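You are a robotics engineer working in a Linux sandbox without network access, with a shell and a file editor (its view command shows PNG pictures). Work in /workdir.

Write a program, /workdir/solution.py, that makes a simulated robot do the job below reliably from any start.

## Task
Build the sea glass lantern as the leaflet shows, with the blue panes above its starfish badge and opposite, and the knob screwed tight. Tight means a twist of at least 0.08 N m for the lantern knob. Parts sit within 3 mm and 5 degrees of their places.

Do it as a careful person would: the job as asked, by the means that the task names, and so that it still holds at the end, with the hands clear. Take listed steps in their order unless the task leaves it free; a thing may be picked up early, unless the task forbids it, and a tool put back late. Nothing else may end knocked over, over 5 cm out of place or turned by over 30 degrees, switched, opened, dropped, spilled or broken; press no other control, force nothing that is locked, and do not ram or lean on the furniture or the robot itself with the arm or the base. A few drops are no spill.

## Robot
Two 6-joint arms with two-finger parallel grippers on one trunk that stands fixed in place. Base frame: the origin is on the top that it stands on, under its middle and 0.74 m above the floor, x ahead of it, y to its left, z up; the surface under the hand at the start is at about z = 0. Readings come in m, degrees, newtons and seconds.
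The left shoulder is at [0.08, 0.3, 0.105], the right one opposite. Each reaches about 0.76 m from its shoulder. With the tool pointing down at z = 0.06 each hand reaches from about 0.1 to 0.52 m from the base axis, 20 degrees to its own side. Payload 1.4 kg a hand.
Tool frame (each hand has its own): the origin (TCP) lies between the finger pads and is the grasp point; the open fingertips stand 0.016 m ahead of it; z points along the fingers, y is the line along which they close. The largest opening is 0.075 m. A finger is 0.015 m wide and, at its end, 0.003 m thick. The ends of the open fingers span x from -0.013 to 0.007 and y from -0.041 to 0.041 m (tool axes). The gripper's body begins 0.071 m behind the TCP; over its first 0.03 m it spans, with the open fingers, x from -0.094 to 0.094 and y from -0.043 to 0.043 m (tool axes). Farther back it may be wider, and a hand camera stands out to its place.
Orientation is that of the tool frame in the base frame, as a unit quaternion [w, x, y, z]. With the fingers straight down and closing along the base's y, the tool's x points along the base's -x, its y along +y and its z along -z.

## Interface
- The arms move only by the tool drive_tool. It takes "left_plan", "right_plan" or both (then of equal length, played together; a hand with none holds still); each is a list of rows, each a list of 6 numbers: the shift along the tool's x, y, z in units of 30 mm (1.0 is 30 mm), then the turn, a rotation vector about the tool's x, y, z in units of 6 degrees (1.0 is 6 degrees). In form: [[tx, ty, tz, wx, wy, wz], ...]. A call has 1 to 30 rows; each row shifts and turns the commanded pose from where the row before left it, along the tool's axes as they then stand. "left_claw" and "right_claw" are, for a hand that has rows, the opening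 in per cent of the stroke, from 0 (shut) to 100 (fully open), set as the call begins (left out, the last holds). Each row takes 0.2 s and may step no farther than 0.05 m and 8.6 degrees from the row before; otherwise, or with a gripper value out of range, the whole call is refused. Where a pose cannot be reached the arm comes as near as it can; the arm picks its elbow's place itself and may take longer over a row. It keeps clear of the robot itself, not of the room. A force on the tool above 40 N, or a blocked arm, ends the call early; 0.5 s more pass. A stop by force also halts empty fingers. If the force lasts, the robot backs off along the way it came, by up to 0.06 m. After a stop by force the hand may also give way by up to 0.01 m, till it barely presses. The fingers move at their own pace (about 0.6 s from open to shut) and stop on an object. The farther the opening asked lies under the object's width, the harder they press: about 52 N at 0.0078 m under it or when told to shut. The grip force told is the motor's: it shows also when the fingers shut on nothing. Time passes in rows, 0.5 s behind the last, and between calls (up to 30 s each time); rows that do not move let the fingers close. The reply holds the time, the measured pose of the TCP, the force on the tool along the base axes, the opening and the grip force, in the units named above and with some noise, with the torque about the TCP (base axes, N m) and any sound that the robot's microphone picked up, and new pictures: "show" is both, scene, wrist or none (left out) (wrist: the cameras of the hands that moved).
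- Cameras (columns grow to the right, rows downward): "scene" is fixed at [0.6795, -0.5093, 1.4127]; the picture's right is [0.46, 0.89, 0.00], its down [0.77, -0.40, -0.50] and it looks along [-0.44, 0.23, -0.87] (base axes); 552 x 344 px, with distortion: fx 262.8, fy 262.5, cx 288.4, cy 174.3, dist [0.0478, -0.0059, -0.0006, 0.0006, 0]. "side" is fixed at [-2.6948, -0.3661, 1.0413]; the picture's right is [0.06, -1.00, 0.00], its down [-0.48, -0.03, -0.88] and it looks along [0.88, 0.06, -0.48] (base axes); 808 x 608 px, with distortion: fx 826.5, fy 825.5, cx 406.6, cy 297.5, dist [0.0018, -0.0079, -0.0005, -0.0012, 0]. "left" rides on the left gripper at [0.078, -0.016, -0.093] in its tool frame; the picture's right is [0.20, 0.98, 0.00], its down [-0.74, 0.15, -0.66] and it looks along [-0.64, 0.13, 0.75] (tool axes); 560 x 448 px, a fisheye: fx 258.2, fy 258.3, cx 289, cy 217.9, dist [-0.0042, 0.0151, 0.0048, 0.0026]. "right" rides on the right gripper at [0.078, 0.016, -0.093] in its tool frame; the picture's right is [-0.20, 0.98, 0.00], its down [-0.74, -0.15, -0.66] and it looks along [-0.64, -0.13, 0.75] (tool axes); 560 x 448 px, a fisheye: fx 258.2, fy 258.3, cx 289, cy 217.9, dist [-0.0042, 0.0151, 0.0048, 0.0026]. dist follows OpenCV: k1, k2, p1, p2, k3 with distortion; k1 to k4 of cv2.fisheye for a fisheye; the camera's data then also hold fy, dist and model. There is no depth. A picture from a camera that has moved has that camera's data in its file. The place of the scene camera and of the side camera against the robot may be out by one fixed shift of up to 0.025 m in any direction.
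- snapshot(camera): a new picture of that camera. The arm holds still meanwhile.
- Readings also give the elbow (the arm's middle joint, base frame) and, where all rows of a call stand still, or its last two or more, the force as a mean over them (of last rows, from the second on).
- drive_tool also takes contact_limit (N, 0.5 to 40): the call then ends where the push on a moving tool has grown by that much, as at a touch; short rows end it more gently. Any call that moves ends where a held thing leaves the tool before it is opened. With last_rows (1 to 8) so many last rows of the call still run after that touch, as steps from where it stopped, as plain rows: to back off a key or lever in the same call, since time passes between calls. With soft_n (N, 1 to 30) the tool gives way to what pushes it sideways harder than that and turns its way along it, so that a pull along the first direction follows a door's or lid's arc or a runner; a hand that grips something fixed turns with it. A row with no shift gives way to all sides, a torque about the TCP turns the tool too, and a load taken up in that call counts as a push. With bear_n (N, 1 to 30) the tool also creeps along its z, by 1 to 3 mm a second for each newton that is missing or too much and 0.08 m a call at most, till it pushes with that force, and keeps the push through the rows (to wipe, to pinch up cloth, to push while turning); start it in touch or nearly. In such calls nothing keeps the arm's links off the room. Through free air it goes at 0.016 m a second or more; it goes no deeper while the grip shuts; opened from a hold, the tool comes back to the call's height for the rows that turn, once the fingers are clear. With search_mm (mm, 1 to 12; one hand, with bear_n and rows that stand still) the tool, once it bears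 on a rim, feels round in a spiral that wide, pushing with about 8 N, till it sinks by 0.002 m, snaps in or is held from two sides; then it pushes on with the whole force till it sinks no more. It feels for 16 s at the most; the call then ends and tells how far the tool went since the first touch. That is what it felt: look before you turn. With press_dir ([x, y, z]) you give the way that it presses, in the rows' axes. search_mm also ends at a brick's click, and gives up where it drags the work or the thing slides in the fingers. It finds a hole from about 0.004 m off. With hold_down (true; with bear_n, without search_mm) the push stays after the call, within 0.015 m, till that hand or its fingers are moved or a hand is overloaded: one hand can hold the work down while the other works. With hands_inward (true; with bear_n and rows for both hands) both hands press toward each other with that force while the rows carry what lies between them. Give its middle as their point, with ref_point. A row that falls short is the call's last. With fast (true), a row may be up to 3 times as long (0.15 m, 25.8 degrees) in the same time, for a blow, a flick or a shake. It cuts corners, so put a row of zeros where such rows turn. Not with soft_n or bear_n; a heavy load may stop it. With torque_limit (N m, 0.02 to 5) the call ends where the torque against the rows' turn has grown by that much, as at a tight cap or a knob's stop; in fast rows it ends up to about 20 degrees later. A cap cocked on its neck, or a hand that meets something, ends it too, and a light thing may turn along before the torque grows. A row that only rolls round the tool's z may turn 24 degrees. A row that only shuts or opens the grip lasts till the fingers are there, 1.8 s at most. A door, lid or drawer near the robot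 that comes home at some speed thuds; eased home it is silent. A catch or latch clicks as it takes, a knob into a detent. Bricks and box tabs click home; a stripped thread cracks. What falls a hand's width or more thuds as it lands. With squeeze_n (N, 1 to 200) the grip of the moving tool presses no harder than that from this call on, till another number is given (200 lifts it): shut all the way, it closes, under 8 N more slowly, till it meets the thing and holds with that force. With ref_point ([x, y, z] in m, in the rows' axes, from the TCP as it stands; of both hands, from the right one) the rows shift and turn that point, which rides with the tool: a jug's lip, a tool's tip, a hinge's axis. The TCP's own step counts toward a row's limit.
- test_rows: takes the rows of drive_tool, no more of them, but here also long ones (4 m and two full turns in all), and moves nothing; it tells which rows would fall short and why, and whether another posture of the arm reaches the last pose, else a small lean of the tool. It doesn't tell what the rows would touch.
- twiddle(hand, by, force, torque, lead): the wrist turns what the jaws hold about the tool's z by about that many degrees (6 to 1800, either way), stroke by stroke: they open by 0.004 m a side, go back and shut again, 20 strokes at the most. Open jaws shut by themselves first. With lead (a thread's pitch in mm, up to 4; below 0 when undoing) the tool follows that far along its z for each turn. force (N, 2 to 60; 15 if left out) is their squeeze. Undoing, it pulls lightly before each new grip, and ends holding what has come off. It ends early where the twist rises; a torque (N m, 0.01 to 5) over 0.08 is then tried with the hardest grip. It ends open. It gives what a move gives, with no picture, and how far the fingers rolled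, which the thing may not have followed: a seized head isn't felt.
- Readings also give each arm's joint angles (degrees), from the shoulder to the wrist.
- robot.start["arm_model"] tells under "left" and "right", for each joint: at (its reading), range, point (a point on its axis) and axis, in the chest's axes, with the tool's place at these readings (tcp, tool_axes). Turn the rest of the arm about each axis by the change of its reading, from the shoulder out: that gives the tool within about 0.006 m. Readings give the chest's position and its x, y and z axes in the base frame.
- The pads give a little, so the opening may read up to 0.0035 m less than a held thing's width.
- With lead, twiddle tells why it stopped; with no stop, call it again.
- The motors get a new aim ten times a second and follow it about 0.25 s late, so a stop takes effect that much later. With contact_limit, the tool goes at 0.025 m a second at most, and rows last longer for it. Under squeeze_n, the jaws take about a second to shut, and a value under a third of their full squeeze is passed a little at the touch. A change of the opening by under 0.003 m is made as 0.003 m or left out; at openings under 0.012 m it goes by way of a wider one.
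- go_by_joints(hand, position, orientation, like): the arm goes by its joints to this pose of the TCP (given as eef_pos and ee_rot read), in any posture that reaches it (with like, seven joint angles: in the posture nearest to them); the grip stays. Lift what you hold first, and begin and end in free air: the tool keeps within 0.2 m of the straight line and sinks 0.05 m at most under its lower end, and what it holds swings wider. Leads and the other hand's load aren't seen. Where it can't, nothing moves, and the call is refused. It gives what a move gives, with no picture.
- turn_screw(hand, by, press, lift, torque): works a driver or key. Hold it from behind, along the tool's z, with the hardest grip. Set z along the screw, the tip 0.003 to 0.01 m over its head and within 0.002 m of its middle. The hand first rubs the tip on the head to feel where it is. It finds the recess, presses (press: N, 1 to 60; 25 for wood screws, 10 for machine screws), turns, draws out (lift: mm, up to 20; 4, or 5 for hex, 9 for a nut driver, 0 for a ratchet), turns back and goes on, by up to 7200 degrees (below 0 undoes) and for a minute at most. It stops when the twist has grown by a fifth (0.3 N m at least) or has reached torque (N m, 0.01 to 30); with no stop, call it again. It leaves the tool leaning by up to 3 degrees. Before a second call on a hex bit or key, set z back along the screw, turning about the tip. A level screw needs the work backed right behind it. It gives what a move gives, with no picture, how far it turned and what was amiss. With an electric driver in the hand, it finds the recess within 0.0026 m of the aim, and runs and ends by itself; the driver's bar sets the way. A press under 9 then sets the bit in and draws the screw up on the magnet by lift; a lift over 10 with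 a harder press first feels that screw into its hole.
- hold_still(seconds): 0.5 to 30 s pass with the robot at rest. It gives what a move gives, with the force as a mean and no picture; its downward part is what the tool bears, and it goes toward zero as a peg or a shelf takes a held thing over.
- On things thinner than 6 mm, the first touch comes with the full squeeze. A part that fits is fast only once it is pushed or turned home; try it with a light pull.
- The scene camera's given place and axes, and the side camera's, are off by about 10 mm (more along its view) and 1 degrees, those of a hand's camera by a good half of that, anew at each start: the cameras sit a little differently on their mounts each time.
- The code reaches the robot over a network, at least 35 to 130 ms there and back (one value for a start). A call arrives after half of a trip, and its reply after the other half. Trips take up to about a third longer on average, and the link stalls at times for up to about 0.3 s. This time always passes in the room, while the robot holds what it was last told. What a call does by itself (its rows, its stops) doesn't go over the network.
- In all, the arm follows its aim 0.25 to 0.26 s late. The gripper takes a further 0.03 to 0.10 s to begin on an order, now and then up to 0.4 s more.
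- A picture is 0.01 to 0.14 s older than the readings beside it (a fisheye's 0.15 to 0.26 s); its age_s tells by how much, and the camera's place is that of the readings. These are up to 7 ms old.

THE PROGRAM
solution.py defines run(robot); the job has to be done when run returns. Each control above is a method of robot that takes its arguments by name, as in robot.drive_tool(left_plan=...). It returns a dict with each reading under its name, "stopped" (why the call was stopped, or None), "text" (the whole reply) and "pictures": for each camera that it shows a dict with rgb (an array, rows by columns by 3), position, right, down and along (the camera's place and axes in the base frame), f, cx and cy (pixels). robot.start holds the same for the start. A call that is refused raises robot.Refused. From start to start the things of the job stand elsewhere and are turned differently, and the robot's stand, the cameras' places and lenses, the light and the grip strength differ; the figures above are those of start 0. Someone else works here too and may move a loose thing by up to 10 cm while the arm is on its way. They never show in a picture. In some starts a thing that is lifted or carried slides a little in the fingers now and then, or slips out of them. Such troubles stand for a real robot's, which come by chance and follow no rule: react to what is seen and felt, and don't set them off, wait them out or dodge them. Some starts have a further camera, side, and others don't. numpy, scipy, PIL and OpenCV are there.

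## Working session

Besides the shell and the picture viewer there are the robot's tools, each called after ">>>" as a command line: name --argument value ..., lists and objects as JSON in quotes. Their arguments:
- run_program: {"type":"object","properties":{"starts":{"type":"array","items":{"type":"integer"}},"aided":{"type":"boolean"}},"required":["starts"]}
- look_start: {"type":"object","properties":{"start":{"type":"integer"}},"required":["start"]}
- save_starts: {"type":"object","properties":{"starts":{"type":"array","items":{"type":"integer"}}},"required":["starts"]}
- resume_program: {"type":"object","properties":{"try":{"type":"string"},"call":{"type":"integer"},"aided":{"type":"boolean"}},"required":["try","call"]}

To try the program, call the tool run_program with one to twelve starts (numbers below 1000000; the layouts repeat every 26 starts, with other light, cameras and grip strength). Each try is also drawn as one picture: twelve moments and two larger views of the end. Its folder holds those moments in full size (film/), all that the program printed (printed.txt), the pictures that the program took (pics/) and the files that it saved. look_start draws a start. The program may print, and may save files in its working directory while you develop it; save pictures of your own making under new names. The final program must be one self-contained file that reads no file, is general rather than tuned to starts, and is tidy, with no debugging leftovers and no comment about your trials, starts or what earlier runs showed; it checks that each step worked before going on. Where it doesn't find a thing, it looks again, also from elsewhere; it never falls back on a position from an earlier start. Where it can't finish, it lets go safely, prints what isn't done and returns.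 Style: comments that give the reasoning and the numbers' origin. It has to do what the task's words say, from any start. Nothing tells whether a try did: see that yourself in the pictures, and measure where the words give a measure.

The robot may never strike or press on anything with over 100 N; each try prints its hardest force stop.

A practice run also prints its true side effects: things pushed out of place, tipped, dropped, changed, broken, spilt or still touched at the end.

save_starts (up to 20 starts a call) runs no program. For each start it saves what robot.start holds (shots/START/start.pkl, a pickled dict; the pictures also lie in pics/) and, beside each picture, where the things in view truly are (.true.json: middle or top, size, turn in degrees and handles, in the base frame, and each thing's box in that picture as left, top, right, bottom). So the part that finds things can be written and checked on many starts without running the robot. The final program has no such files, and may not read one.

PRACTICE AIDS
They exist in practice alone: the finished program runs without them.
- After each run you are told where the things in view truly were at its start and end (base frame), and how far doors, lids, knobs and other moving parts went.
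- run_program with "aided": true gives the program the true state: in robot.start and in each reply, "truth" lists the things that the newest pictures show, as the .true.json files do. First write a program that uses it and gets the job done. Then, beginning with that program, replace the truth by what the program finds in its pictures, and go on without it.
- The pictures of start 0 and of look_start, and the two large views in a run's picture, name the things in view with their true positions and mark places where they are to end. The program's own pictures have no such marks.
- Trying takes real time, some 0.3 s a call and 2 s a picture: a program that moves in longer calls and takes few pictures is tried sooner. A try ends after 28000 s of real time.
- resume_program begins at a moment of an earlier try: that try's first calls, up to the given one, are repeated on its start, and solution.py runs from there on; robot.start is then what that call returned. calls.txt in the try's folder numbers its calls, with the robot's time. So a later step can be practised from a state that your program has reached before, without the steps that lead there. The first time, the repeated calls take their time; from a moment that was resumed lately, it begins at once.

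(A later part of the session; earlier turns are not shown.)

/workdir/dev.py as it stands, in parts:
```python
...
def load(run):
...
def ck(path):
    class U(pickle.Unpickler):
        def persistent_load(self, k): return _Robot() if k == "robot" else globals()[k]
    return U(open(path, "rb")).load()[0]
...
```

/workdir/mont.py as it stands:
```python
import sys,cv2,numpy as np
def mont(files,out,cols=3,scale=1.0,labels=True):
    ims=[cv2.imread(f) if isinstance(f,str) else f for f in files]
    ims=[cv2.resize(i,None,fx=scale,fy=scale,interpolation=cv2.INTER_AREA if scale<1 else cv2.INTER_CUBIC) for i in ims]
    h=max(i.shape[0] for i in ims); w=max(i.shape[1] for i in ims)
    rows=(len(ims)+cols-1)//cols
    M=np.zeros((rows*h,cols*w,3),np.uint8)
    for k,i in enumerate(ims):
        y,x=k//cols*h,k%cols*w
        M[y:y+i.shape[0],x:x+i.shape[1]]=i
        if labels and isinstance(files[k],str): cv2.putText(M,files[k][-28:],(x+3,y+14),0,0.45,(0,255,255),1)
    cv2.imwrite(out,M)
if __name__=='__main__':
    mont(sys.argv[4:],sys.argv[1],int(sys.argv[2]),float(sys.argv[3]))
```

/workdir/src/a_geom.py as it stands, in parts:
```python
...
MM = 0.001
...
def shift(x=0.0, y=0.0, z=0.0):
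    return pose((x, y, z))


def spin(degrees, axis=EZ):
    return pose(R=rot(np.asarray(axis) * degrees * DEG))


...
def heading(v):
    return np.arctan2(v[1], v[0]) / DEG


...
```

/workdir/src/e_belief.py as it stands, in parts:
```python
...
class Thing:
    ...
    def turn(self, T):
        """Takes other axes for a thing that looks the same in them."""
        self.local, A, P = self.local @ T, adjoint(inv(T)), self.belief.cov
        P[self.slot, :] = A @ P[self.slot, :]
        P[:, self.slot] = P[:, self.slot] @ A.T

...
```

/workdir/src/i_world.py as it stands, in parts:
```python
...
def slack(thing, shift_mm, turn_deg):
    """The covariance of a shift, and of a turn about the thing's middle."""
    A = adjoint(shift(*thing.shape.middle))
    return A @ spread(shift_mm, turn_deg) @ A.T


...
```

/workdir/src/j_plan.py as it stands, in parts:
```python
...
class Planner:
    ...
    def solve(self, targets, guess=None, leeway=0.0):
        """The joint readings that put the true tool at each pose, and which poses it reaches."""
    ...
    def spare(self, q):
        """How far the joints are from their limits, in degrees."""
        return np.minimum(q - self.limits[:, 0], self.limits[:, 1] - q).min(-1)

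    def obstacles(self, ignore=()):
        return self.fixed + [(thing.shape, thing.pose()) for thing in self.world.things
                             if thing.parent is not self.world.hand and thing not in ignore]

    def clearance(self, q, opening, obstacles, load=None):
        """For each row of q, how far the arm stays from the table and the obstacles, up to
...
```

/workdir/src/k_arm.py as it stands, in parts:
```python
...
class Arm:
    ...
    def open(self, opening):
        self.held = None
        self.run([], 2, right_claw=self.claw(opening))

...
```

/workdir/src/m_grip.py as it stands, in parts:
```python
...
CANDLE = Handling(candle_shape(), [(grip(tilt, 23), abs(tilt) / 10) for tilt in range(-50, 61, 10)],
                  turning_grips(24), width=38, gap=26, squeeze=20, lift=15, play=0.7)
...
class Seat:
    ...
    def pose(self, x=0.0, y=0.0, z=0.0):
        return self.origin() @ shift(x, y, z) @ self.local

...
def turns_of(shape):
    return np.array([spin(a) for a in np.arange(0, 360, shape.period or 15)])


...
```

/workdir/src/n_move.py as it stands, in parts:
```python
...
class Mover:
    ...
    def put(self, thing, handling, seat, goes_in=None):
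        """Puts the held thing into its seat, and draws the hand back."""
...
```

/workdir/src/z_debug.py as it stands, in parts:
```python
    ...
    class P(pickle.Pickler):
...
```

View /workdir/v/m.png

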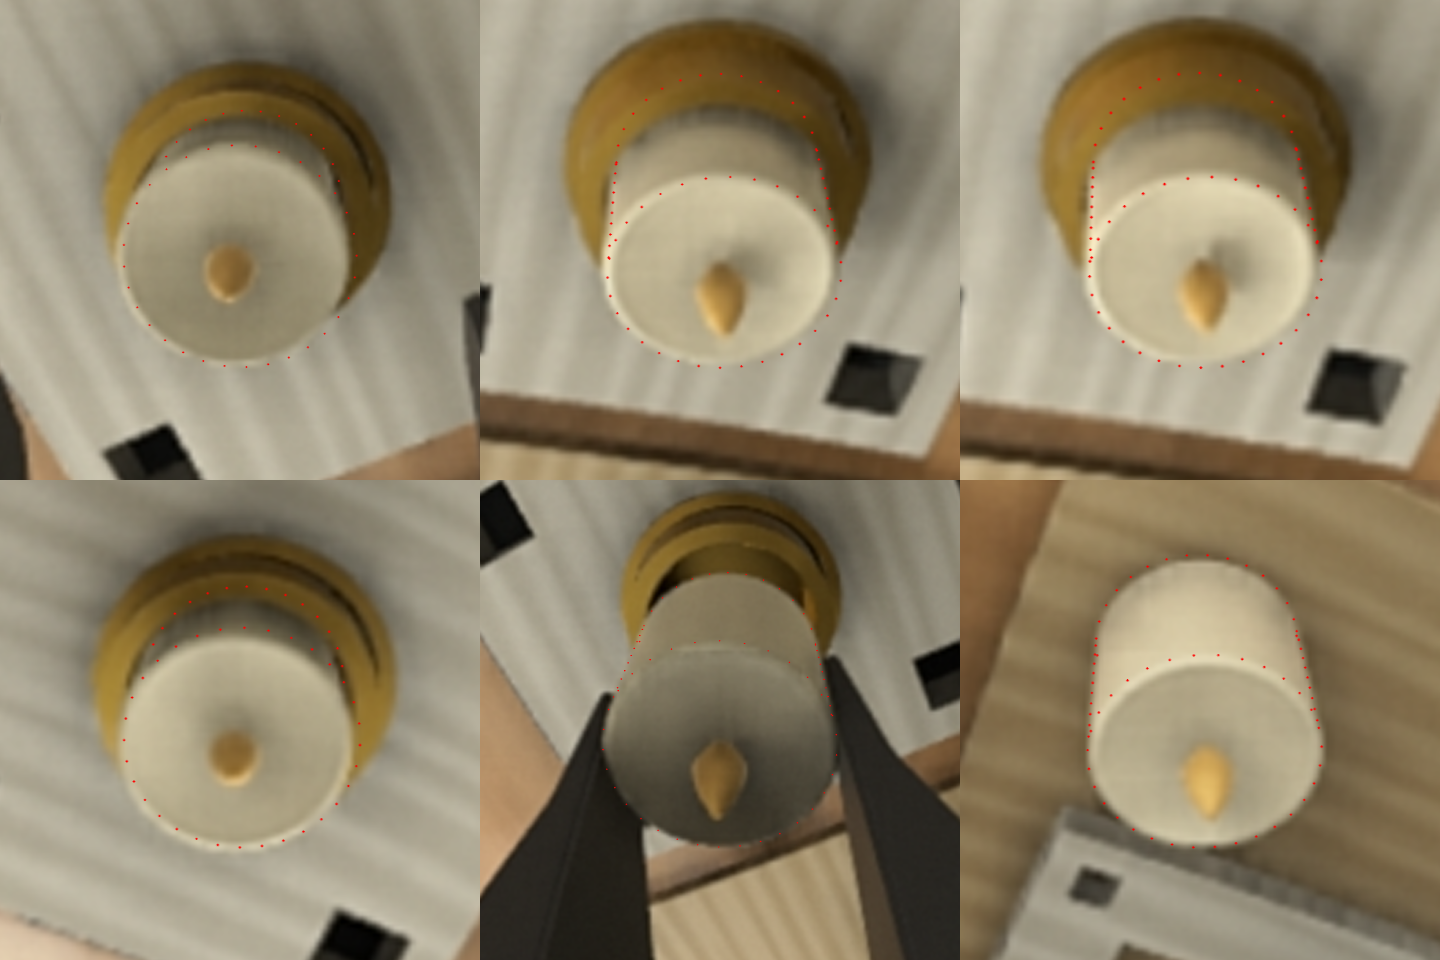

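```bash
cd /workdir && cat src/h_search.py; sed -n 1,171p src/b_shape.py | grep -n 'def \|class '
```

```text
# ----------------------------------------------------------------------------------------------
# Searching pictures for a shape whose place is not known.
# ----------------------------------------------------------------------------------------------

SMALL = 0.05        # the radius under which a thing counts as small


def sphere_points(count):
    z = 1 - (2 * np.arange(count) + 1) / count
    a = np.arange(count) * np.pi * (3 - 5 ** 0.5)
    return np.c_[np.sqrt(1 - z * z) * np.cos(a), np.sqrt(1 - z * z) * np.sin(a), z]


class View:
    """A picture made ready for a search: the camera's pose, its colours, and what is not yet
    covered by known things (shape, pose)."""

    def __init__(self, picture, camera, white, covers):
        self.picture, self.back = picture, inv(camera).astype(np.float32)
        self.colours = picture.colours(white)
        self.soft = cv2.GaussianBlur(picture.channels, (0, 0), 1.2)
        steps = np.linalg.norm(np.gradient(self.soft, axis=(0, 1)), axis=(0, 3))
        steps = cv2.dilate(steps * picture.valid, np.ones((25, 25), np.uint8))
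        self.busy = steps / (steps + 8)
        self.free = picture.valid.copy()
        for shape, T in covers:
            for hull, _ in shape.solids:
                triangles = hull.points[hull.simplices]
                X = apply(self.back @ T, np.vstack([hull.points, triangles.mean(1),
                                                    *(triangles + triangles[:, [1, 2, 0]]) / 2]))
                X = X[X[:, 2] > 0.1 * np.linalg.norm(X, axis=1)]
                if len(X) > 2:
                    rim = cv2.convexHull(picture.project(X).astype(np.int32))
                    cv2.fillConvexPoly(self.free, rim, 0)

    def agreement(self, X, paints):
        """For sets of spots in the camera's axes: how well they show their colours, and how much
        that counts, by the share of them that is in sight."""
        pixels = self.picture.project(X.astype(np.float32))
        free = self.picture.at(self.free, pixels)
        x, y = np.moveaxis((pixels * free[..., None]).astype(int), 2, 0)
        return (self.colours[y, x, paints] * free).sum(1) / (free.sum(1) + 1e-6), free.mean(1) ** 2


class Template:
    """What a shape looks like from each side: coloured spots, and edges with the way across."""
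    SIDES = sphere_points(160)
    COUNT = 40

    def __init__(self, shape):
        self.shape = shape
        size = (len(self.SIDES), self.COUNT)
        self.made = np.zeros(size[0], bool)
        self.spots, self.edges, self.across = np.zeros((3, *size, 3), np.float32)
        self.paints, self.dark = np.zeros((2, *size), int)

    def make(self, k):
        shape, side, random = self.shape, self.SIDES[k], np.random.default_rng(k)
        eye = shape.middle + 0.35 * side
        points, normals, paints = (a[:600] for a in shape.skin)
        chance = np.maximum(normals @ side, 0) * ~shape.hides(eye, points, -0.15 * MM)
        # Each colour gets its say, however little of it there is.
        chance /= np.sqrt(np.bincount(paints, chance)[paints] + 1)
        pick = random.choice(len(points), self.COUNT, p=chance / chance.sum())
        self.spots[k], self.paints[k] = points[pick], paints[pick]
        points, tangents, dark, line = shape.edges(eye)
        across = np.cross(tangents, side)
        seen = np.flatnonzero(shape.shows(eye, points, line) & (np.linalg.norm(across, axis=1) > 0.3))
        pick = seen[np.linspace(0, len(seen) - 1, self.COUNT).astype(int)] if len(seen) else 0
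        self.edges[k], self.across[k] = points[pick], unit(across[pick])
        self.dark[k] = np.sign((across[pick] * dark[pick]).sum(-1))
        self.made[k] = True

    def rate(self, views, poses, width=None):
        """How well the colours agree, for each pose; with a width, times how much the picture
        changes over that width across the edges."""
        total, weight = np.zeros((2, len(poses)))
        for view in views:
            picture, T = view.picture, view.back @ poses.astype(np.float32)
            middle = apply(T, self.shape.middle)
            side = (-(middle[:, None] @ T[:, :3, :3])[:, 0] @ self.SIDES.T.astype(np.float32)).argmax(1)
            for k in np.unique(side[~self.made[side]]):
                self.make(k)
            value, share = view.agreement(apply(T, self.spots[side]), self.paints[side])
            if width:
                one, two = (picture.project(apply(T, self.edges[side] + e * self.across[side]))
                            for e in (width, -width))
                both = picture.at(view.free, one) * picture.at(view.free, two)
                change = picture.at(view.soft, one) - picture.at(view.soft, two)
                size = np.linalg.norm(change, axis=2) * (change[..., 0] * self.dark[side] <= 0)
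                value *= (both * size / (size + 30)).sum(1) / (both.sum(1) + 4)
            total, weight = total + share * value, weight + share
        return total / (weight + 0.25)


def scatter(random, poses, middle, shift_mm, turn_deg):
    """The poses, each shifted along and turned about the table's axes at random."""
    moved = poses.copy()
    turn = Rotation.from_rotvec(random.normal(size=(len(poses), 3)) * turn_deg * DEG).as_matrix()
    moved[:, :3, :3] = turn @ poses[:, :3, :3]
    moved[:, :3, 3] += apply(poses, middle) - apply(moved, middle) \
        + random.normal(size=(len(poses), 3)) * shift_mm * MM
    return moved


def distinct(poses, scores, shape, count):
    """The best poses, none of them near a better one."""
    marks = apply(poses, [shape.middle, shape.middle + shape.radius * EZ / 2])
    left, chosen = np.argsort(-scores), []
    while len(left) and len(chosen) < count:
        chosen.append(left[0])
        left = left[np.linalg.norm(marks[left] - marks[left[0]], axis=2).max(1) > shape.radius / 3]
    return poses[chosen], scores[chosen]


def grid_step(shape):
    return float(np.clip(shape.radius / 6, 6 * MM, 16 * MM))


def likely_places(views, shape, rests, grid, count):
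    """Sifts a grid of places (rows, columns, 3) with spots taken from all resting poses."""
    random = np.random.default_rng(0)
    points, normals, paints = (a[:400] for a in shape.skin)
    poses = rests[random.integers(len(rests), size=len(points))]
    up = np.argsort(-(poses[:, 2, :3] * normals).sum(1) + random.random(len(points)))[:20]
    spots = (poses[up, :3, :3] @ points[up, :, None])[..., 0] + poses[up, :3, 3]
    places = grid.reshape(-1, 3)
    total, weight = np.zeros((2, len(places)))
    for view in views:
        middles = view.picture.project(apply(view.back, places + spots.mean(0)))
        near = np.flatnonzero(np.abs(middles - view.picture.centre).max(1) < 300)
        value, share = view.agreement(apply(view.back, places[near, None] + spots), paints[up])
        if shape.radius < SMALL:
            # Walls and glare have pale colours too, but no sharp edges.
            value *= view.picture.at(view.busy, middles[near])
        total[near] += share * value
        weight[near] += share
    score = (total / (weight + 0.25)).reshape(grid.shape[:2]).astype(np.float32)
    if shape.radius < SMALL:
        # No one patch may crowd out the others: only its best place and those around count.
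        patch = np.ones((5, 5), np.uint8)
        score = cv2.dilate(score * (score == cv2.dilate(score, np.ones((7, 7), np.uint8))), patch)
    return places[np.argsort(-score.ravel())[:count]]


def search(views, shape, grid, aslant, guesses):
    """The likeliest few poses of a shape that rests on one of the grid's places, and the guesses,
    each with its score. aslant(poses) tells by how many degrees it may lean there."""
    template, random = Template(shape), np.random.default_rng(0)
    step_mm = grid_step(shape) / MM
    step_deg = np.clip(1.3 * grid_step(shape) / shape.radius / DEG, 10, 30)
    rests = np.array([shape.resting(yaw, tilt) for tilt in shape.tilts for yaw in
                      np.arange(0, max(shape.period, 1) if tilt % 180 == 0 else 360, step_deg)])
    places = likely_places(views, shape, rests, grid, min(1200, 20000 // len(rests)))
    poses = np.tile(rests, (len(places), 1, 1))
    poses[:, :3, 3] += np.repeat(places, len(rests), 0)
    scores = np.concatenate([template.rate(views, part, 0.5 * step_mm * MM)
                             for part in np.array_split(poses, len(poses) // 2000 + 1)])
    seeds = distinct(poses, scores, shape, 24)[0]
    for share in (0.6, 0.5, 0.3, 0.2):
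        turns = np.outer(aslant(seeds), (1, 1, 0)) + step_deg * EZ
        poses, turns = (np.repeat(a, 1600 // len(seeds), 0) for a in (seeds, turns))
        poses = scatter(random, poses, shape.middle, share * np.array([step_mm, step_mm, 4]),
                        share * turns).reshape(len(seeds), -1, 4, 4)
        poses[:, 0] = seeds
        width = max(2, 0.7 * share * step_mm) * MM
        scores = template.rate(views, poses.reshape(-1, 4, 4), width).reshape(len(seeds), -1)
        seeds, scores = distinct(poses[np.arange(len(seeds)), scores.argmax(1)], scores.max(1),
                                 shape, max(6, len(seeds) * 2 // 3))
    seeds = np.array([*seeds[:6], *guesses])
    return zip(seeds, template.rate(views, seeds, width))
10:class Shape:
13:    def __init__(self, paint="pale", period=90, tilts=(0,), rough=1):
25:    def solid(self, corners):
28:    def block(self, x, y, z):
31:    def drum(self, *rims):
36:    def tube(self, inner, outer, z):
42:    def _add(self, points, tangents, dark):
49:    def edge(self, a, b, count, dark=(0, 0, 0)):
54:    def square(self, half, z, count, at=(0, 0), dark=0):
61:    def rectangle(self, x, y, z):
66:    def uprights(self, half, z, count):
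70:    def circle(self, radius, z, count, dark=0):
75:    def shoulder(self, radius, z, count):
79:    def mantle(self, low, high, count):
83:    def include(self, other, T):
91:    def finish(self):
106:    def skin(self):
121:    def cloud(self):
126:    def resting(self, yaw, tilt):
131:    def edges(self, eye):
146:    def shows(self, eye, points, line):
151:    def hides(self, eye, points, grow):
168:    def distance(self, points):
```

```bash
cd /workdir && for n in 18 19 20 21 22 23; do echo "-- $n"; python sum.py $n | cut -c1-420; done
```

```text
-- 18
1(L1) t763: 
-- 19
1(L1) t968: 
-- 20
1(L1) t922: 
-- 21
27(L1) t619:  hol can pos pos pos pos pan pan pan pan fra roo knox2 GAVE UP no straight way for the hand
29(L3) t416:  hol <22N#22> [#25 candle holder cannot be put in as it is held]x2 can [#70 fingers did not close on candle] [#87 fingers did not close on candle] [#104 fingers did not close on candle] [#121 fingers did not close on candle] {candle moved 17.2 tilt 85} [#140 candle cannot be put in as it is held] [#155 no straight way for hand] GAVE UP candle: no straight way for the hand
30(L4) t393:  hol <25N#21> <16N#22> [#23 stopped in row 5 (right hand): force on tool pas] <17N#39> [#41 stopped in row 5 (right hand): force on tool pas] <17N#56> [#58 stopped in row 3 (right hand): force on tool pas] <19N#73> [#75 stopped in row 3 (right hand): force on tool pas] <29N#90> <25N#91> <25N#92> <19N#93> [#93 fingers did not close on candle holder] <20N#94> can pos [#147 arm cannot go straight there] GAV
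36(L10) t974:  hol [#28 candle holder slipped out of fingers] {candle holder moved 115.4 tilt 22} [#40 candle holder is not where it was] can pos pos pos [#125 arm cannot go straight there] [#145 arm cannot go straight there]x10 pos [#227 a move was refused (row 1 steps farther than a r] pan pan pan pan frax10 [#417 top frame does not go in] {top frame moved 92.9 tilt 5} GAVE UP the base is not to be seen
-- 22
1(L1) t5: 
-- 23
27(L1) t327: 
29(L3) t327: 
30(L4) t345: 
36(L10) t321: 
```

```bash
cd /workdir && grep -n 'refind\|TROUBLE\|choose' runs/024_start120/log.txt | head -8; cat > t21.py <<'EOF'
from dev import *
job=ck('runs/024_start120/ck_1.pkl');w=job.world;P=job.planner
d=pickle.load(open('runs/024_start120/L024.pkl','rb'));T=dict(d['things'])['candle']
c=job.kit.candle;c.put(None,T,slack(c,1,1))
print(T.round(3), w.chain.points[0], w.chain.limits.T)
c.turn(spin(heading(c.pose()[2,:2])))
hands=(c.pose()@turns_of(c.shape)[:,None]@CANDLE.grips).reshape(-1,4,4)
left=np.flatnonzero((hands[:, 2, 2] < -0.2) & (np.abs(hands[:, 2, 1]) < 0.45))
q,r=P.solve(hands[left]);q2,r2=P.solve(shift(z=.015)@hands[left])
ob=P.obstacles([c])
for k,i in enumerate(left):
    if abs(hands[i,2,1])<.1:
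        print(i,hands[i,:3,2].round(2),q[k].round(0),r[k],r2[k],'sp %.0f'%P.spare(q[k]),[ '%.0f'%(1e3*P.clearance(q[k:k+1],CANDLE.open,o)[0]) for o in ([],ob[:1],ob[2:3],ob[3:])])
EOF
python t21.py; python - <<'EOF'
import cv2,glob
from mont import mont
EOF
ls runs/024_start120/film | head -20
```

```text
86:refind candle holder moved 2.0 tilt 1
87:choose candle holder cost 3.9 tilt -10 height 30 goal 1 [ 0.   -0.    1.    0.4  -0.17  0.03]
134:refind candle moved 1.9 tilt 90
135:choose candle cost 32.5 tilt -105 height 23 goal 12 [-1.    0.    0.    0.36 -0.37  0.02]
139:TROUBLE the candle is not where it was
162:refind candle moved 78.1 tilt 89
163:TROUBLE the hand finds no way to take the candle to its place
186:refind candle moved 4.2 tilt 92
[[ 0.015 -0.414 -0.91   0.197]
 [ 0.007  0.91  -0.414 -0.229]
 [ 1.    -0.     0.017  0.019]
 [ 0.     0.     0.     1.   ]] [ 0.06  -0.3    0.064] [[-148.  -88.    2.  -88.    2. -118.]
 [ 173.  118.  175.   88.  178.  118.]]
0 [ 0.57  0.26 -0.78] [ 36. -80. 164.  59.  96.   9.] True True sp 6 ['-50', '-50', '-50', '-50']
1 [ 0.69  0.31 -0.66] [ 55. -94. 166.  67. 111.  21.] False False sp -8 ['-44', '-44', '-44', '-44']
2 [ 0.78  0.36 -0.51] [179. -41. 172.  94. 115. 123.] False False sp -9 ['-61', '-61', '-61', '-61']
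3 [ 0.85  0.39 -0.36] [-154.   15.  169.   79.  116.  123.] False False sp -9 ['-63', '-63', '-63', '-63']
12 [-0.8  -0.36 -0.49] [ 26.  44. 109.  89.  87.   0.] False False sp -4 ['-42', '-42', '-42', '-49']
13 [-0.65 -0.3  -0.7 ] [ 26.  30. 116.  81.  88.   1.] True True sp 5 ['-15', '-15', '-15', '-15']
14 [-0.47 -0.21 -0.86] [ 26.  15. 125.  72.  88.   1.] True True sp 13 ['-12', '-12', '-12', '-12']
15 [-0.25 -0.11 -0.96] [ 26.  -0. 133.  64.  88.   2.] True True sp 21 ['-28', '-28', '-28', '-28']
16 [-0.02 -0.01 -1.  ] [ 27. -18. 142.  58.  89.   2.] True True sp 28 ['-49', '-49', '-49', '-49']
17 [ 0.22  0.1  -0.97] [ 28. -36. 151.  53.  90.   3.] True True sp 22 ['-65', '-65', '-65', '-65']
18 [ 0.44  0.2  -0.87] [ 30. -58. 159.  51.  92.   5.] True True sp 13 ['-58', '-58', '-58', '-58']
19 [ 0.63  0.29 -0.72] [ 37. -84. 165.  57.  97.   9.] True True sp 1 ['-42', '-42', '-49', '-42']
20 [ 0.78  0.36 -0.51] [108. -83. 168.  86. 147.  78.] False False sp -0 ['-60', '-60', '-60', '-60']
21 [ 0.88  0.4  -0.28] [-154.   30.  168.   74.  117.  123.] False False sp -9 ['-58', '-58', '-58', '-58']
403 [ 0.85  0.39 -0.36] [-154.   36.  168.   44.   96.   -3.] False False sp -9 ['-58', '-58', '-58', '-58']
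404 [ 0.78  0.36 -0.51] [-154.   14.  172.   53.   96.   -5.] False False sp -9 ['-44', '-44', '-44', '-44']
405 [ 0.69  0.31 -0.66] [-154.  -13.  174.   68.   97.   -7.] False False sp -9 ['-55', '-55', '-55', '-55']
406 [ 0.57  0.26 -0.78] [-154.  -39.  173.   85.   98.  -12.] False False sp -9 ['-57', '-57', '-57', '-57']
407 [ 0.44  0.2  -0.87] [124. -74. 168.  92. 117. -79.] False False sp -6 ['-60', '-60', '-60', '-60']
419 [ 0.88  0.4  -0.28] [-154.   46.  168.   41.   97.   -3.] False False sp -9 ['-62', '-62', '-62', '-62']
420 [ 0.78  0.36 -0.51] [-154.   11.  174.   54.   97.   -6.] False False sp -9 ['-51', '-51', '-51', '-51']
421 [ 0.63  0.29 -0.72] [-154.  -32.  174.   81.   99.  -11.] False False sp -9 ['-55', '-55', '-55', '-55']
422 [ 0.44  0.2  -0.87] [  73.  -87.  167.   81.  110. -124.] False False sp -9 ['-62', '-62', '-62', '-62']
423 [ 0.22  0.1  -0.97] [  42.  -68.  162.   74.   93. -124.] False False sp -9 ['-57', '-57', '-57', '-57']
424 [-0.02 -0.01 -1.  ] [  35.  -46.  154.   74.   88. -124.] False False sp -9 ['-52', '-52', '-52', '-52']
425 [-0.25 -0.11 -0.96] [  32.  -26.  146.   78.   87. -124.] False False sp -9 ['-47', '-47', '-47', '-47']
426 [-0.47 -0.21 -0.86] [  30.   -8.  137.   84.   86. -124.] False False sp -9 ['-21', '-21', '-21', '-21']
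427 [-0.65 -0.3  -0.7 ] [  29.    8.  128.   92.   85. -124.] False False sp -9 ['-3', '-3', '-3', '-3']
428 [-0.8  -0.36 -0.49] [  27.   24.  120.   95.   84. -124.] False False sp -9 ['-3', '-3', '-3', '-3']
00_0s.png
01_19s.png
02_51s.png
03_73s.png
04_84s.png
05_108s.png
06_124s.png
07_147s.png
08_169s.png
09_205s.png
10_233s.png
11_276s.png
```

View /workdir/runs/024_start120/L024.jpg

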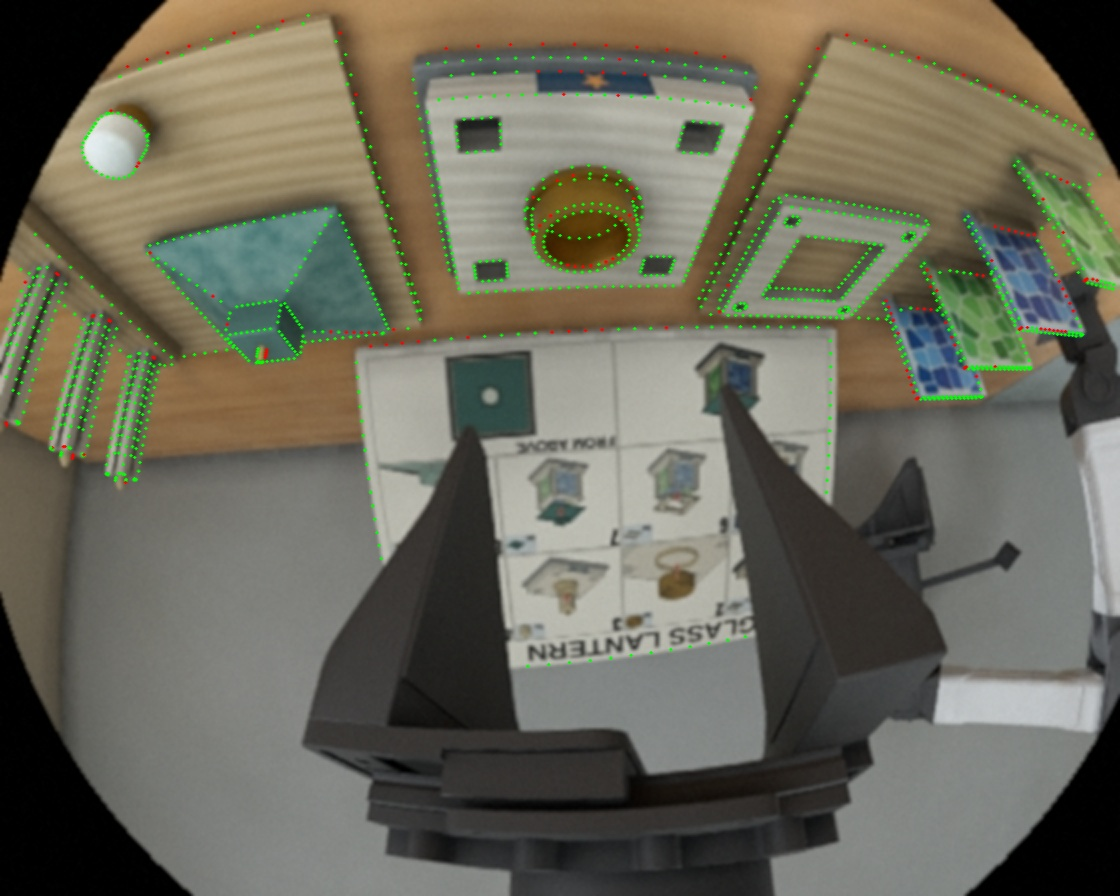

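```bash
cd /workdir && grep -h ' base free' runs/024_start*/wide.txt | awk '{n++; if ($NF=="TAKEN") t++} END {print n, t}'; for s in 104 105 107 108 109 110 114 115 120 126; do grep -h ' base free' runs/024_start$s/wide.txt | grep TAKEN | sed "s/^/$s /"; done | head -30; echo; grep -h ' base free' runs/024_start*/wide.txt | awk '$4==1{print int($6/10)*10, ($8<0.55?"lo":($8<0.75?"mid":"hi"))}' | sort -n | uniq -c; grep -n -A14 '===== top frame' runs/024_start108/log.txt | tail -3; grep -n -B3 -A1 'ST arrive' runs/024_start108/log.txt | tail -22 | cut -c1-170
```

```text
136 11
104 74 base free 1 seen 16 match 0.94 0.98 score 29.5 44.1 [ 0.1  2.8  0.  -0.  -0.   0.3] TAKEN
105 74 base free 1 seen 18 match 0.90 0.98 score 35.1 42.2 [ 0.1 -1.  -0.   0.  -0.  -0. ] TAKEN
107 102 base free 1 seen 25 match 0.92 0.93 score 47.0 58.6 [ 0.1 -0.  -0.  -0.  -0.  -0.1] TAKEN
108 89 base free 1 seen 36 match 0.71 0.81 score 43.0 49.9 [-2.  -0.5 -0.1 -0.  -0.  -0. ] TAKEN
110 74 base free 1 seen 18 match 1.00 1.00 score 36.7 51.2 [ 0.5 -0.9  0.   0.  -0.   0.7] TAKEN
110 141 base free 1 seen 48 match 0.68 0.75 score 63.2 71.6 [ 0.2  1.3 -0.1 -0.   0.  -0.4] TAKEN
115 56 base free 1 seen 10 match 0.91 1.00 score 15.8 22.3 [ 0.4  1.   0.2 -0.   0.  -0.1] TAKEN
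126 93 base free 6 seen 29 match 0.65 0.75 score 30.6 37.8 [-2.6 -3.3 -0.1  0.1  0.  -0.1] TAKEN
126 94 base free 1 seen 40 match 0.52 0.78 score 37.1 53.0 [ 2.6  3.6 -0.1 -0.1 -0.   3.7] TAKEN
126 95 base free 1 seen 35 match 0.72 0.81 score 47.0 54.5 [ 0.3  1.4 -0.3  0.  -0.  -0.3] TAKEN
126 96 base free 1 seen 34 match 0.58 0.82 score 34.0 44.0 [-1.7 -1.8 -0.1  0.  -0.  -0. ] TAKEN

      3 0 hi
     24 10 hi
     15 20 hi
      1 20 mid
     12 30 hi
      1 30 lo
      4 30 mid
      1 40 hi
      1 40 lo
      2 40 mid
      1 50 hi
      1 60 hi
     19 70 hi
      5 80 hi
      4 90 hi
      3 100 hi
      5 110 hi
     22 120 hi
      7 130 hi
547-in hand [ 0.02  0.23  0.33  0.29  0.12 -0.25] opening 0.023
548-  #219 t515 rows 0 sync=1 F [ 0.  1. -2.] w 23.0/46 dq [ 0.1  0.2  0.2 -0.4 -0.4  0.4] 
549-  #220 t523 rows 30  F [2. 1. 0.] w 23.0/46 dq [ 0.1  0.2 -0.1  0.5 -0.6  0.4] 
549-  #220 t523 rows 30  F [2. 1. 0.] w 23.0/46 dq [ 0.1  0.2 -0.1  0.5 -0.6  0.4] 
550-   L89  base 0.81(2.3) leafl 0.86 roof 0.95(2.7) frame 0.92 pane 0.45 board 1.00 post 0.64(3.7) holde 0.48 candl 0.62 knob 0.98
551:ST arrive [ 0.9 -0.1 27.8] [ 3.5 -0.6  3.4] sd [0.3 0.3 0.4]
552-TRIAL [0. 0.]
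--
685-  #279 t641 rows 30  F [-0.  1.  1.] w 23.0/45 dq [-0.1  0.  -0.2  0.5 -1.1  0.6] 
686-  #280 t642 rows 2  F [-0.  1.  1.] w 23.0/46 dq [-0.1  0.  -0.2  0.5 -1.1  0.3] 
687-   L102  base 0.73 leafl 0.95 roof 0.91(1.6) frame 0.93 pane 0.87(1.2) board 0.99 post 0.41 holde 0.80 candl 0.93 knob 0.97
688:ST arrive [-0.1  1.6 28.5] [ 3.9 -0.5  0.3] sd [0.2 0.2 0.3]
689-TRIAL [0. 0.]
--
721-  #295 t673 rows 0 sync=1 F [-1.  0.  0.] w 35.6/35 dq [-0.  -0.1 -0.1 -0.  -0.1 -0. ] 
722-  #296 t677 rows 16  F [ 3. -0.  1.] w 35.6/36 dq [-0.1  0.5 -0.6  0.2 -0.5 -0.6] 
723-   L109  leafl 0.92 roof 0.92 frame 0.96 board 0.66 board 0.99 post 1.00 knob 0.98
724:ST arrive [ 0.7 -0.6 28.3] [ 2.3 -2.4 -0.1] sd [0.3 0.3 0.3]
725-TRIAL [0. 0.]
--
771-  #315 t722 rows 0 sync=1 F [-2.  0. -2.] w 27.0/17 dq [-0.   0.1  0.1 -0.2 -0.2 -0.3] 
772-  #316 t727 rows 22  F [-1.  0. -0.] w 27.0/17 dq [ 0.1 -0.3  0.2 -0.4  0.4 -0.3] 
773-   L118  leafl 0.79(1.4) roof 0.91 board 0.94(1.1) post 0.98 knob 0.92
774:ST arrive [ 1.2  1.4 22.6] [-2.  -3.4  0.2] sd [0.5 0.2 0.3]
775-TRIAL [0. 0.]
```

```bash
cd /workdir && cat > t22.py <<'EOF'
from dev import *
run,a,b=sys.argv[1],int(sys.argv[2]),int(sys.argv[3])
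log={int(l.split()[0][1:]):l.strip() for l in open(f'runs/{run}/log.txt') if l.startswith('   L')}
for k in range(a,b+1):
    d=pickle.load(open(f'runs/{run}/L{k:03d}.pkl','rb'));th=dict(d['things']);B=th['base']
    print('%6.1f %6.1f %5.1f'%(B[0,3]/MM,B[1,3]/MM,heading(B[:3,0])),'| leaflet %5.1f'%heading(th['leaflet'][:3,0]),log[k][:150])
EOF
python t22.py 024_start108 78 102; python t22.py 024_start126 84 98
```

```text
 388.1 -252.3 -45.7 | leaflet -46.6 L78  leafl 0.96(2.6) frame 1.00(1.2) board 0.48 pane 0.94(3.4)
 388.1 -252.3 -45.7 | leaflet -46.6 L79  frame 1.00 board 0.51 pane 0.97(2.3)
 388.1 -252.3 -45.7 | leaflet -46.6 L80  frame 1.00 board 0.59(2.1) pane 0.98(3.7)
 388.2 -252.2 -45.7 | leaflet -46.6 L81  base 0.97 leafl 0.72 roof 0.86 frame 0.96(1.1) board 0.73 pane 1.00 pane 0.97 pane 0.87 pane 0.94 board 0.88 post 0.81 post 0.90 post 0.87 post 0
 388.3 -252.2 -45.7 | leaflet -46.6 L82  base 1.00 leafl 0.68 roof 0.86(1.2) frame 0.98(1.3) board 0.71 pane 0.99 pane 0.97 pane 0.93 pane 0.93 board 0.88 post 0.78 post 0.86 post 0.86 p
 387.9 -252.3 -45.6 | leaflet -46.6 L83  base 0.83 leafl 0.76 roof 0.93(1.0) frame 0.95 board 0.72 pane 1.00 pane 1.00 pane 0.93 pane 0.67 board 0.92 post 0.74 post 0.87 post 0.80 post 0
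 388.1 -251.8 -45.7 | leaflet -46.6 L84  base 0.77 leafl 0.47 roof 0.99 frame 0.94(1.5) board 0.74 pane 0.99 pane 1.00 pane 0.77 board 0.94 post 0.74 post 0.87 post 0.66 post 0.75 knob 0
 388.2 -252.0 -45.7 | leaflet -46.6 L85  base 0.81 leafl 0.67 roof 0.90(1.3) frame 0.97(1.2) board 0.78 pane 1.00 pane 0.89 pane 1.00 pane 0.92 board 0.93 post 0.86 post 0.83 post 0.77 p
 388.2 -252.0 -45.7 | leaflet -46.6 L86  leafl 0.99(2.5) frame 0.94 board 0.71(1.0)
 388.2 -252.0 -45.7 | leaflet -46.6 L87  leafl 1.00(1.4) frame 0.98(1.1) board 0.63(1.3)
 388.2 -252.0 -45.7 | leaflet -46.6 L88  leafl 0.97(1.8) frame 1.00(1.1) board 0.70(1.8)
 387.1 -249.7 -48.9 | leaflet -46.4 L89  base 0.81(2.3) leafl 0.86 roof 0.95(2.7) frame 0.92 pane 0.45 board 1.00 post 0.64(3.7) holde 0.48 candl 0.62 knob 0.98
 386.9 -250.0 -48.9 | leaflet -46.5 L90  base 0.85 leafl 1.00 roof 0.85(1.2) frame 0.91 board 0.99 post 0.42 holde 0.53 candl 0.58 knob 0.95
 386.4 -250.2 -49.0 | leaflet -46.5 L91  base 0.88 leafl 1.00(1.3) roof 0.95 frame 0.93 board 1.00 post 0.47 holde 0.52 candl 0.46 knob 0.98
 386.3 -250.1 -49.0 | leaflet -46.5 L92  base 0.83 leafl 1.00(1.1) roof 0.91 frame 0.91 board 0.99 post 0.46 holde 0.42 candl 0.34 knob 0.95
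 385.9 -250.1 -49.9 | leaflet -46.5 L93  base 0.85 leafl 1.00 roof 0.94(2.1) frame 0.92 board 1.00 post 0.57(1.2) holde 0.48 candl 0.48 knob 0.99
 386.2 -250.7 -50.3 | leaflet -46.5 L94  base 0.79 leafl 1.00(1.3) roof 0.95(2.3) frame 0.92 board 0.98 post 0.65 holde 0.51 candl 0.36 knob 0.97
 386.5 -250.5 -49.9 | leaflet -46.5 L95  base 0.82 leafl 1.00(1.1) roof 0.90 frame 0.93 board 1.00 post 0.63 holde 0.50 candl 0.55 knob 0.95
 386.8 -250.6 -50.0 | leaflet -46.5 L96  base 0.86 leafl 0.95 roof 0.89(2.2) frame 0.90 board 1.00 post 0.42 holde 0.66 candl 0.74 knob 0.99
 386.2 -250.5 -49.7 | leaflet -46.5 L97  base 0.83 leafl 1.00 roof 0.90 frame 0.90 board 0.99 post 0.71 holde 0.39 candl 0.44 knob 0.97
 386.2 -250.7 -49.7 | leaflet -46.5 L98  base 0.80 leafl 0.95 roof 0.88 frame 0.92 board 1.00 post 0.71 holde 0.49 candl 0.53 knob 0.95
 386.6 -250.5 -50.1 | leaflet -46.5 L99  base 0.82 leafl 0.94 roof 0.93 frame 0.93 board 0.99 post 0.57 holde 0.57 candl 0.61 knob 0.96
 388.5 -251.2 -46.3 | leaflet -46.5 L100  base 0.41(1.2) leafl 0.74 roof 0.87 frame 0.92 board 0.75 pane 1.00 pane 0.99 pane 0.57 board 0.96 post 0.95(1.8) post 0.72(5.2) post 0.89(1.5) 
 388.5 -251.8 -46.2 | leaflet -46.6 L101  base 0.81 leafl 1.00(2.3) frame 0.84 pane 0.88(2.4) post 0.87 post 0.75 post 0.82
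 388.5 -251.8 -46.1 | leaflet -46.6 L102  base 0.73 leafl 0.95 roof 0.91(1.6) frame 0.93 pane 0.87(1.2) board 0.99 post 0.41 holde 0.80 candl 0.93 knob 0.97
 382.5 -232.2 -43.9 | leaflet -44.7 L84  frame 1.00 board 0.58(2.7) pane 0.95(3.2)
 382.5 -232.1 -43.9 | leaflet -44.7 L85  base 1.00 leafl 0.77 roof 0.86 frame 1.00 board 0.76(1.1) pane 1.00 pane 1.00 pane 0.93 pane 0.98 board 0.89 post 0.84 post 0.94 post 0.75 post 0
 382.5 -232.1 -43.9 | leaflet -44.7 L86  base 0.89 leafl 0.77 roof 0.83 frame 1.00 board 0.80 pane 1.00 pane 1.00 pane 0.96 pane 0.99 board 0.87 post 0.87 post 0.88 post 0.84 post 0.78 h
 382.5 -232.1 -43.8 | leaflet -44.7 L87  base 0.84 leafl 0.71 roof 0.92 frame 0.96 board 0.81 pane 1.00 pane 1.00 pane 0.96 pane 0.54 board 0.89 post 0.69 post 0.91 post 0.72 post 0.78 c
 383.2 -231.8 -43.9 | leaflet -44.7 L88  base 0.84(1.2) leafl 0.83 roof 0.99 frame 0.99 board 0.79 pane 0.93 pane 1.00 pane 0.93 board 0.90 post 0.78 post 0.80 post 0.72 post 0.83 knob 0
 383.2 -231.9 -43.9 | leaflet -44.7 L89  base 0.79 leafl 0.78 roof 0.93 frame 0.96 board 0.82 pane 0.97 pane 0.99 pane 0.96 pane 0.81 board 0.96 post 0.85 post 0.83 post 0.78 post 0.71 k
 383.2 -231.9 -43.9 | leaflet -44.7 L90  base 0.70 leafl 1.00(1.4) frame 0.96 board 0.66
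 383.1 -231.8 -43.9 | leaflet -44.7 L91  base 0.62 frame 1.00(1.0) board 0.61
 383.1 -231.7 -43.9 | leaflet -44.7 L92  base 0.68 frame 1.00(1.4) board 0.68(1.2)
 378.6 -232.7 -43.9 | leaflet -44.7 L93  base 0.75(4.6) leafl 0.53 roof 0.92(2.4) frame 0.89 pane 0.33 board 1.00 post 0.51(5.8) holde 0.48(1.4) candl 0.45 knob 0.90
 382.6 -231.5 -43.5 | leaflet -44.7 L94  base 0.78(4.9) leafl 0.66 roof 0.73(1.2) frame 0.91 pane 0.87 pane 1.00 pane 0.88 board 0.86(1.1) post 0.88 post 0.65(1.0) post 0.86 post 0.83
 383.5 -231.3 -43.9 | leaflet -44.8 L95  base 0.81(2.0) leafl 0.91 roof 0.86(2.4) frame 0.96 board 0.75 pane 0.90 board 0.93 post 0.85(1.2) post 0.90 post 0.83 post 0.82 knob 0.98
 381.5 -233.1 -43.6 | leaflet -44.9 L96  base 0.82(2.8) leafl 0.53 roof 0.93 frame 0.90 pane 0.74 board 1.00 post 0.54(4.2) holde 0.76 candl 0.95 knob 1.00
 381.4 -233.1 -43.6 | leaflet -44.9 L97  base 0.76 leafl 0.57 roof 0.97 frame 0.92 board 1.00 post 0.26 holde 0.71 candl 0.94 knob 0.84
 381.0 -233.0 -43.6 | leaflet -44.9 L98  base 0.83(1.5) leafl 0.60 roof 0.97 frame 0.99 board 1.00 holde 0.65 candl 0.82
```

```bash
cd /workdir && python -c "
from mont import mont
import cv2
mont([cv2.imread('runs/024_start108/L089.jpg'),cv2.imread('runs/024_start126/L093.jpg')],'v/m.png',2,0.85)"
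```

```text
(no output)
```

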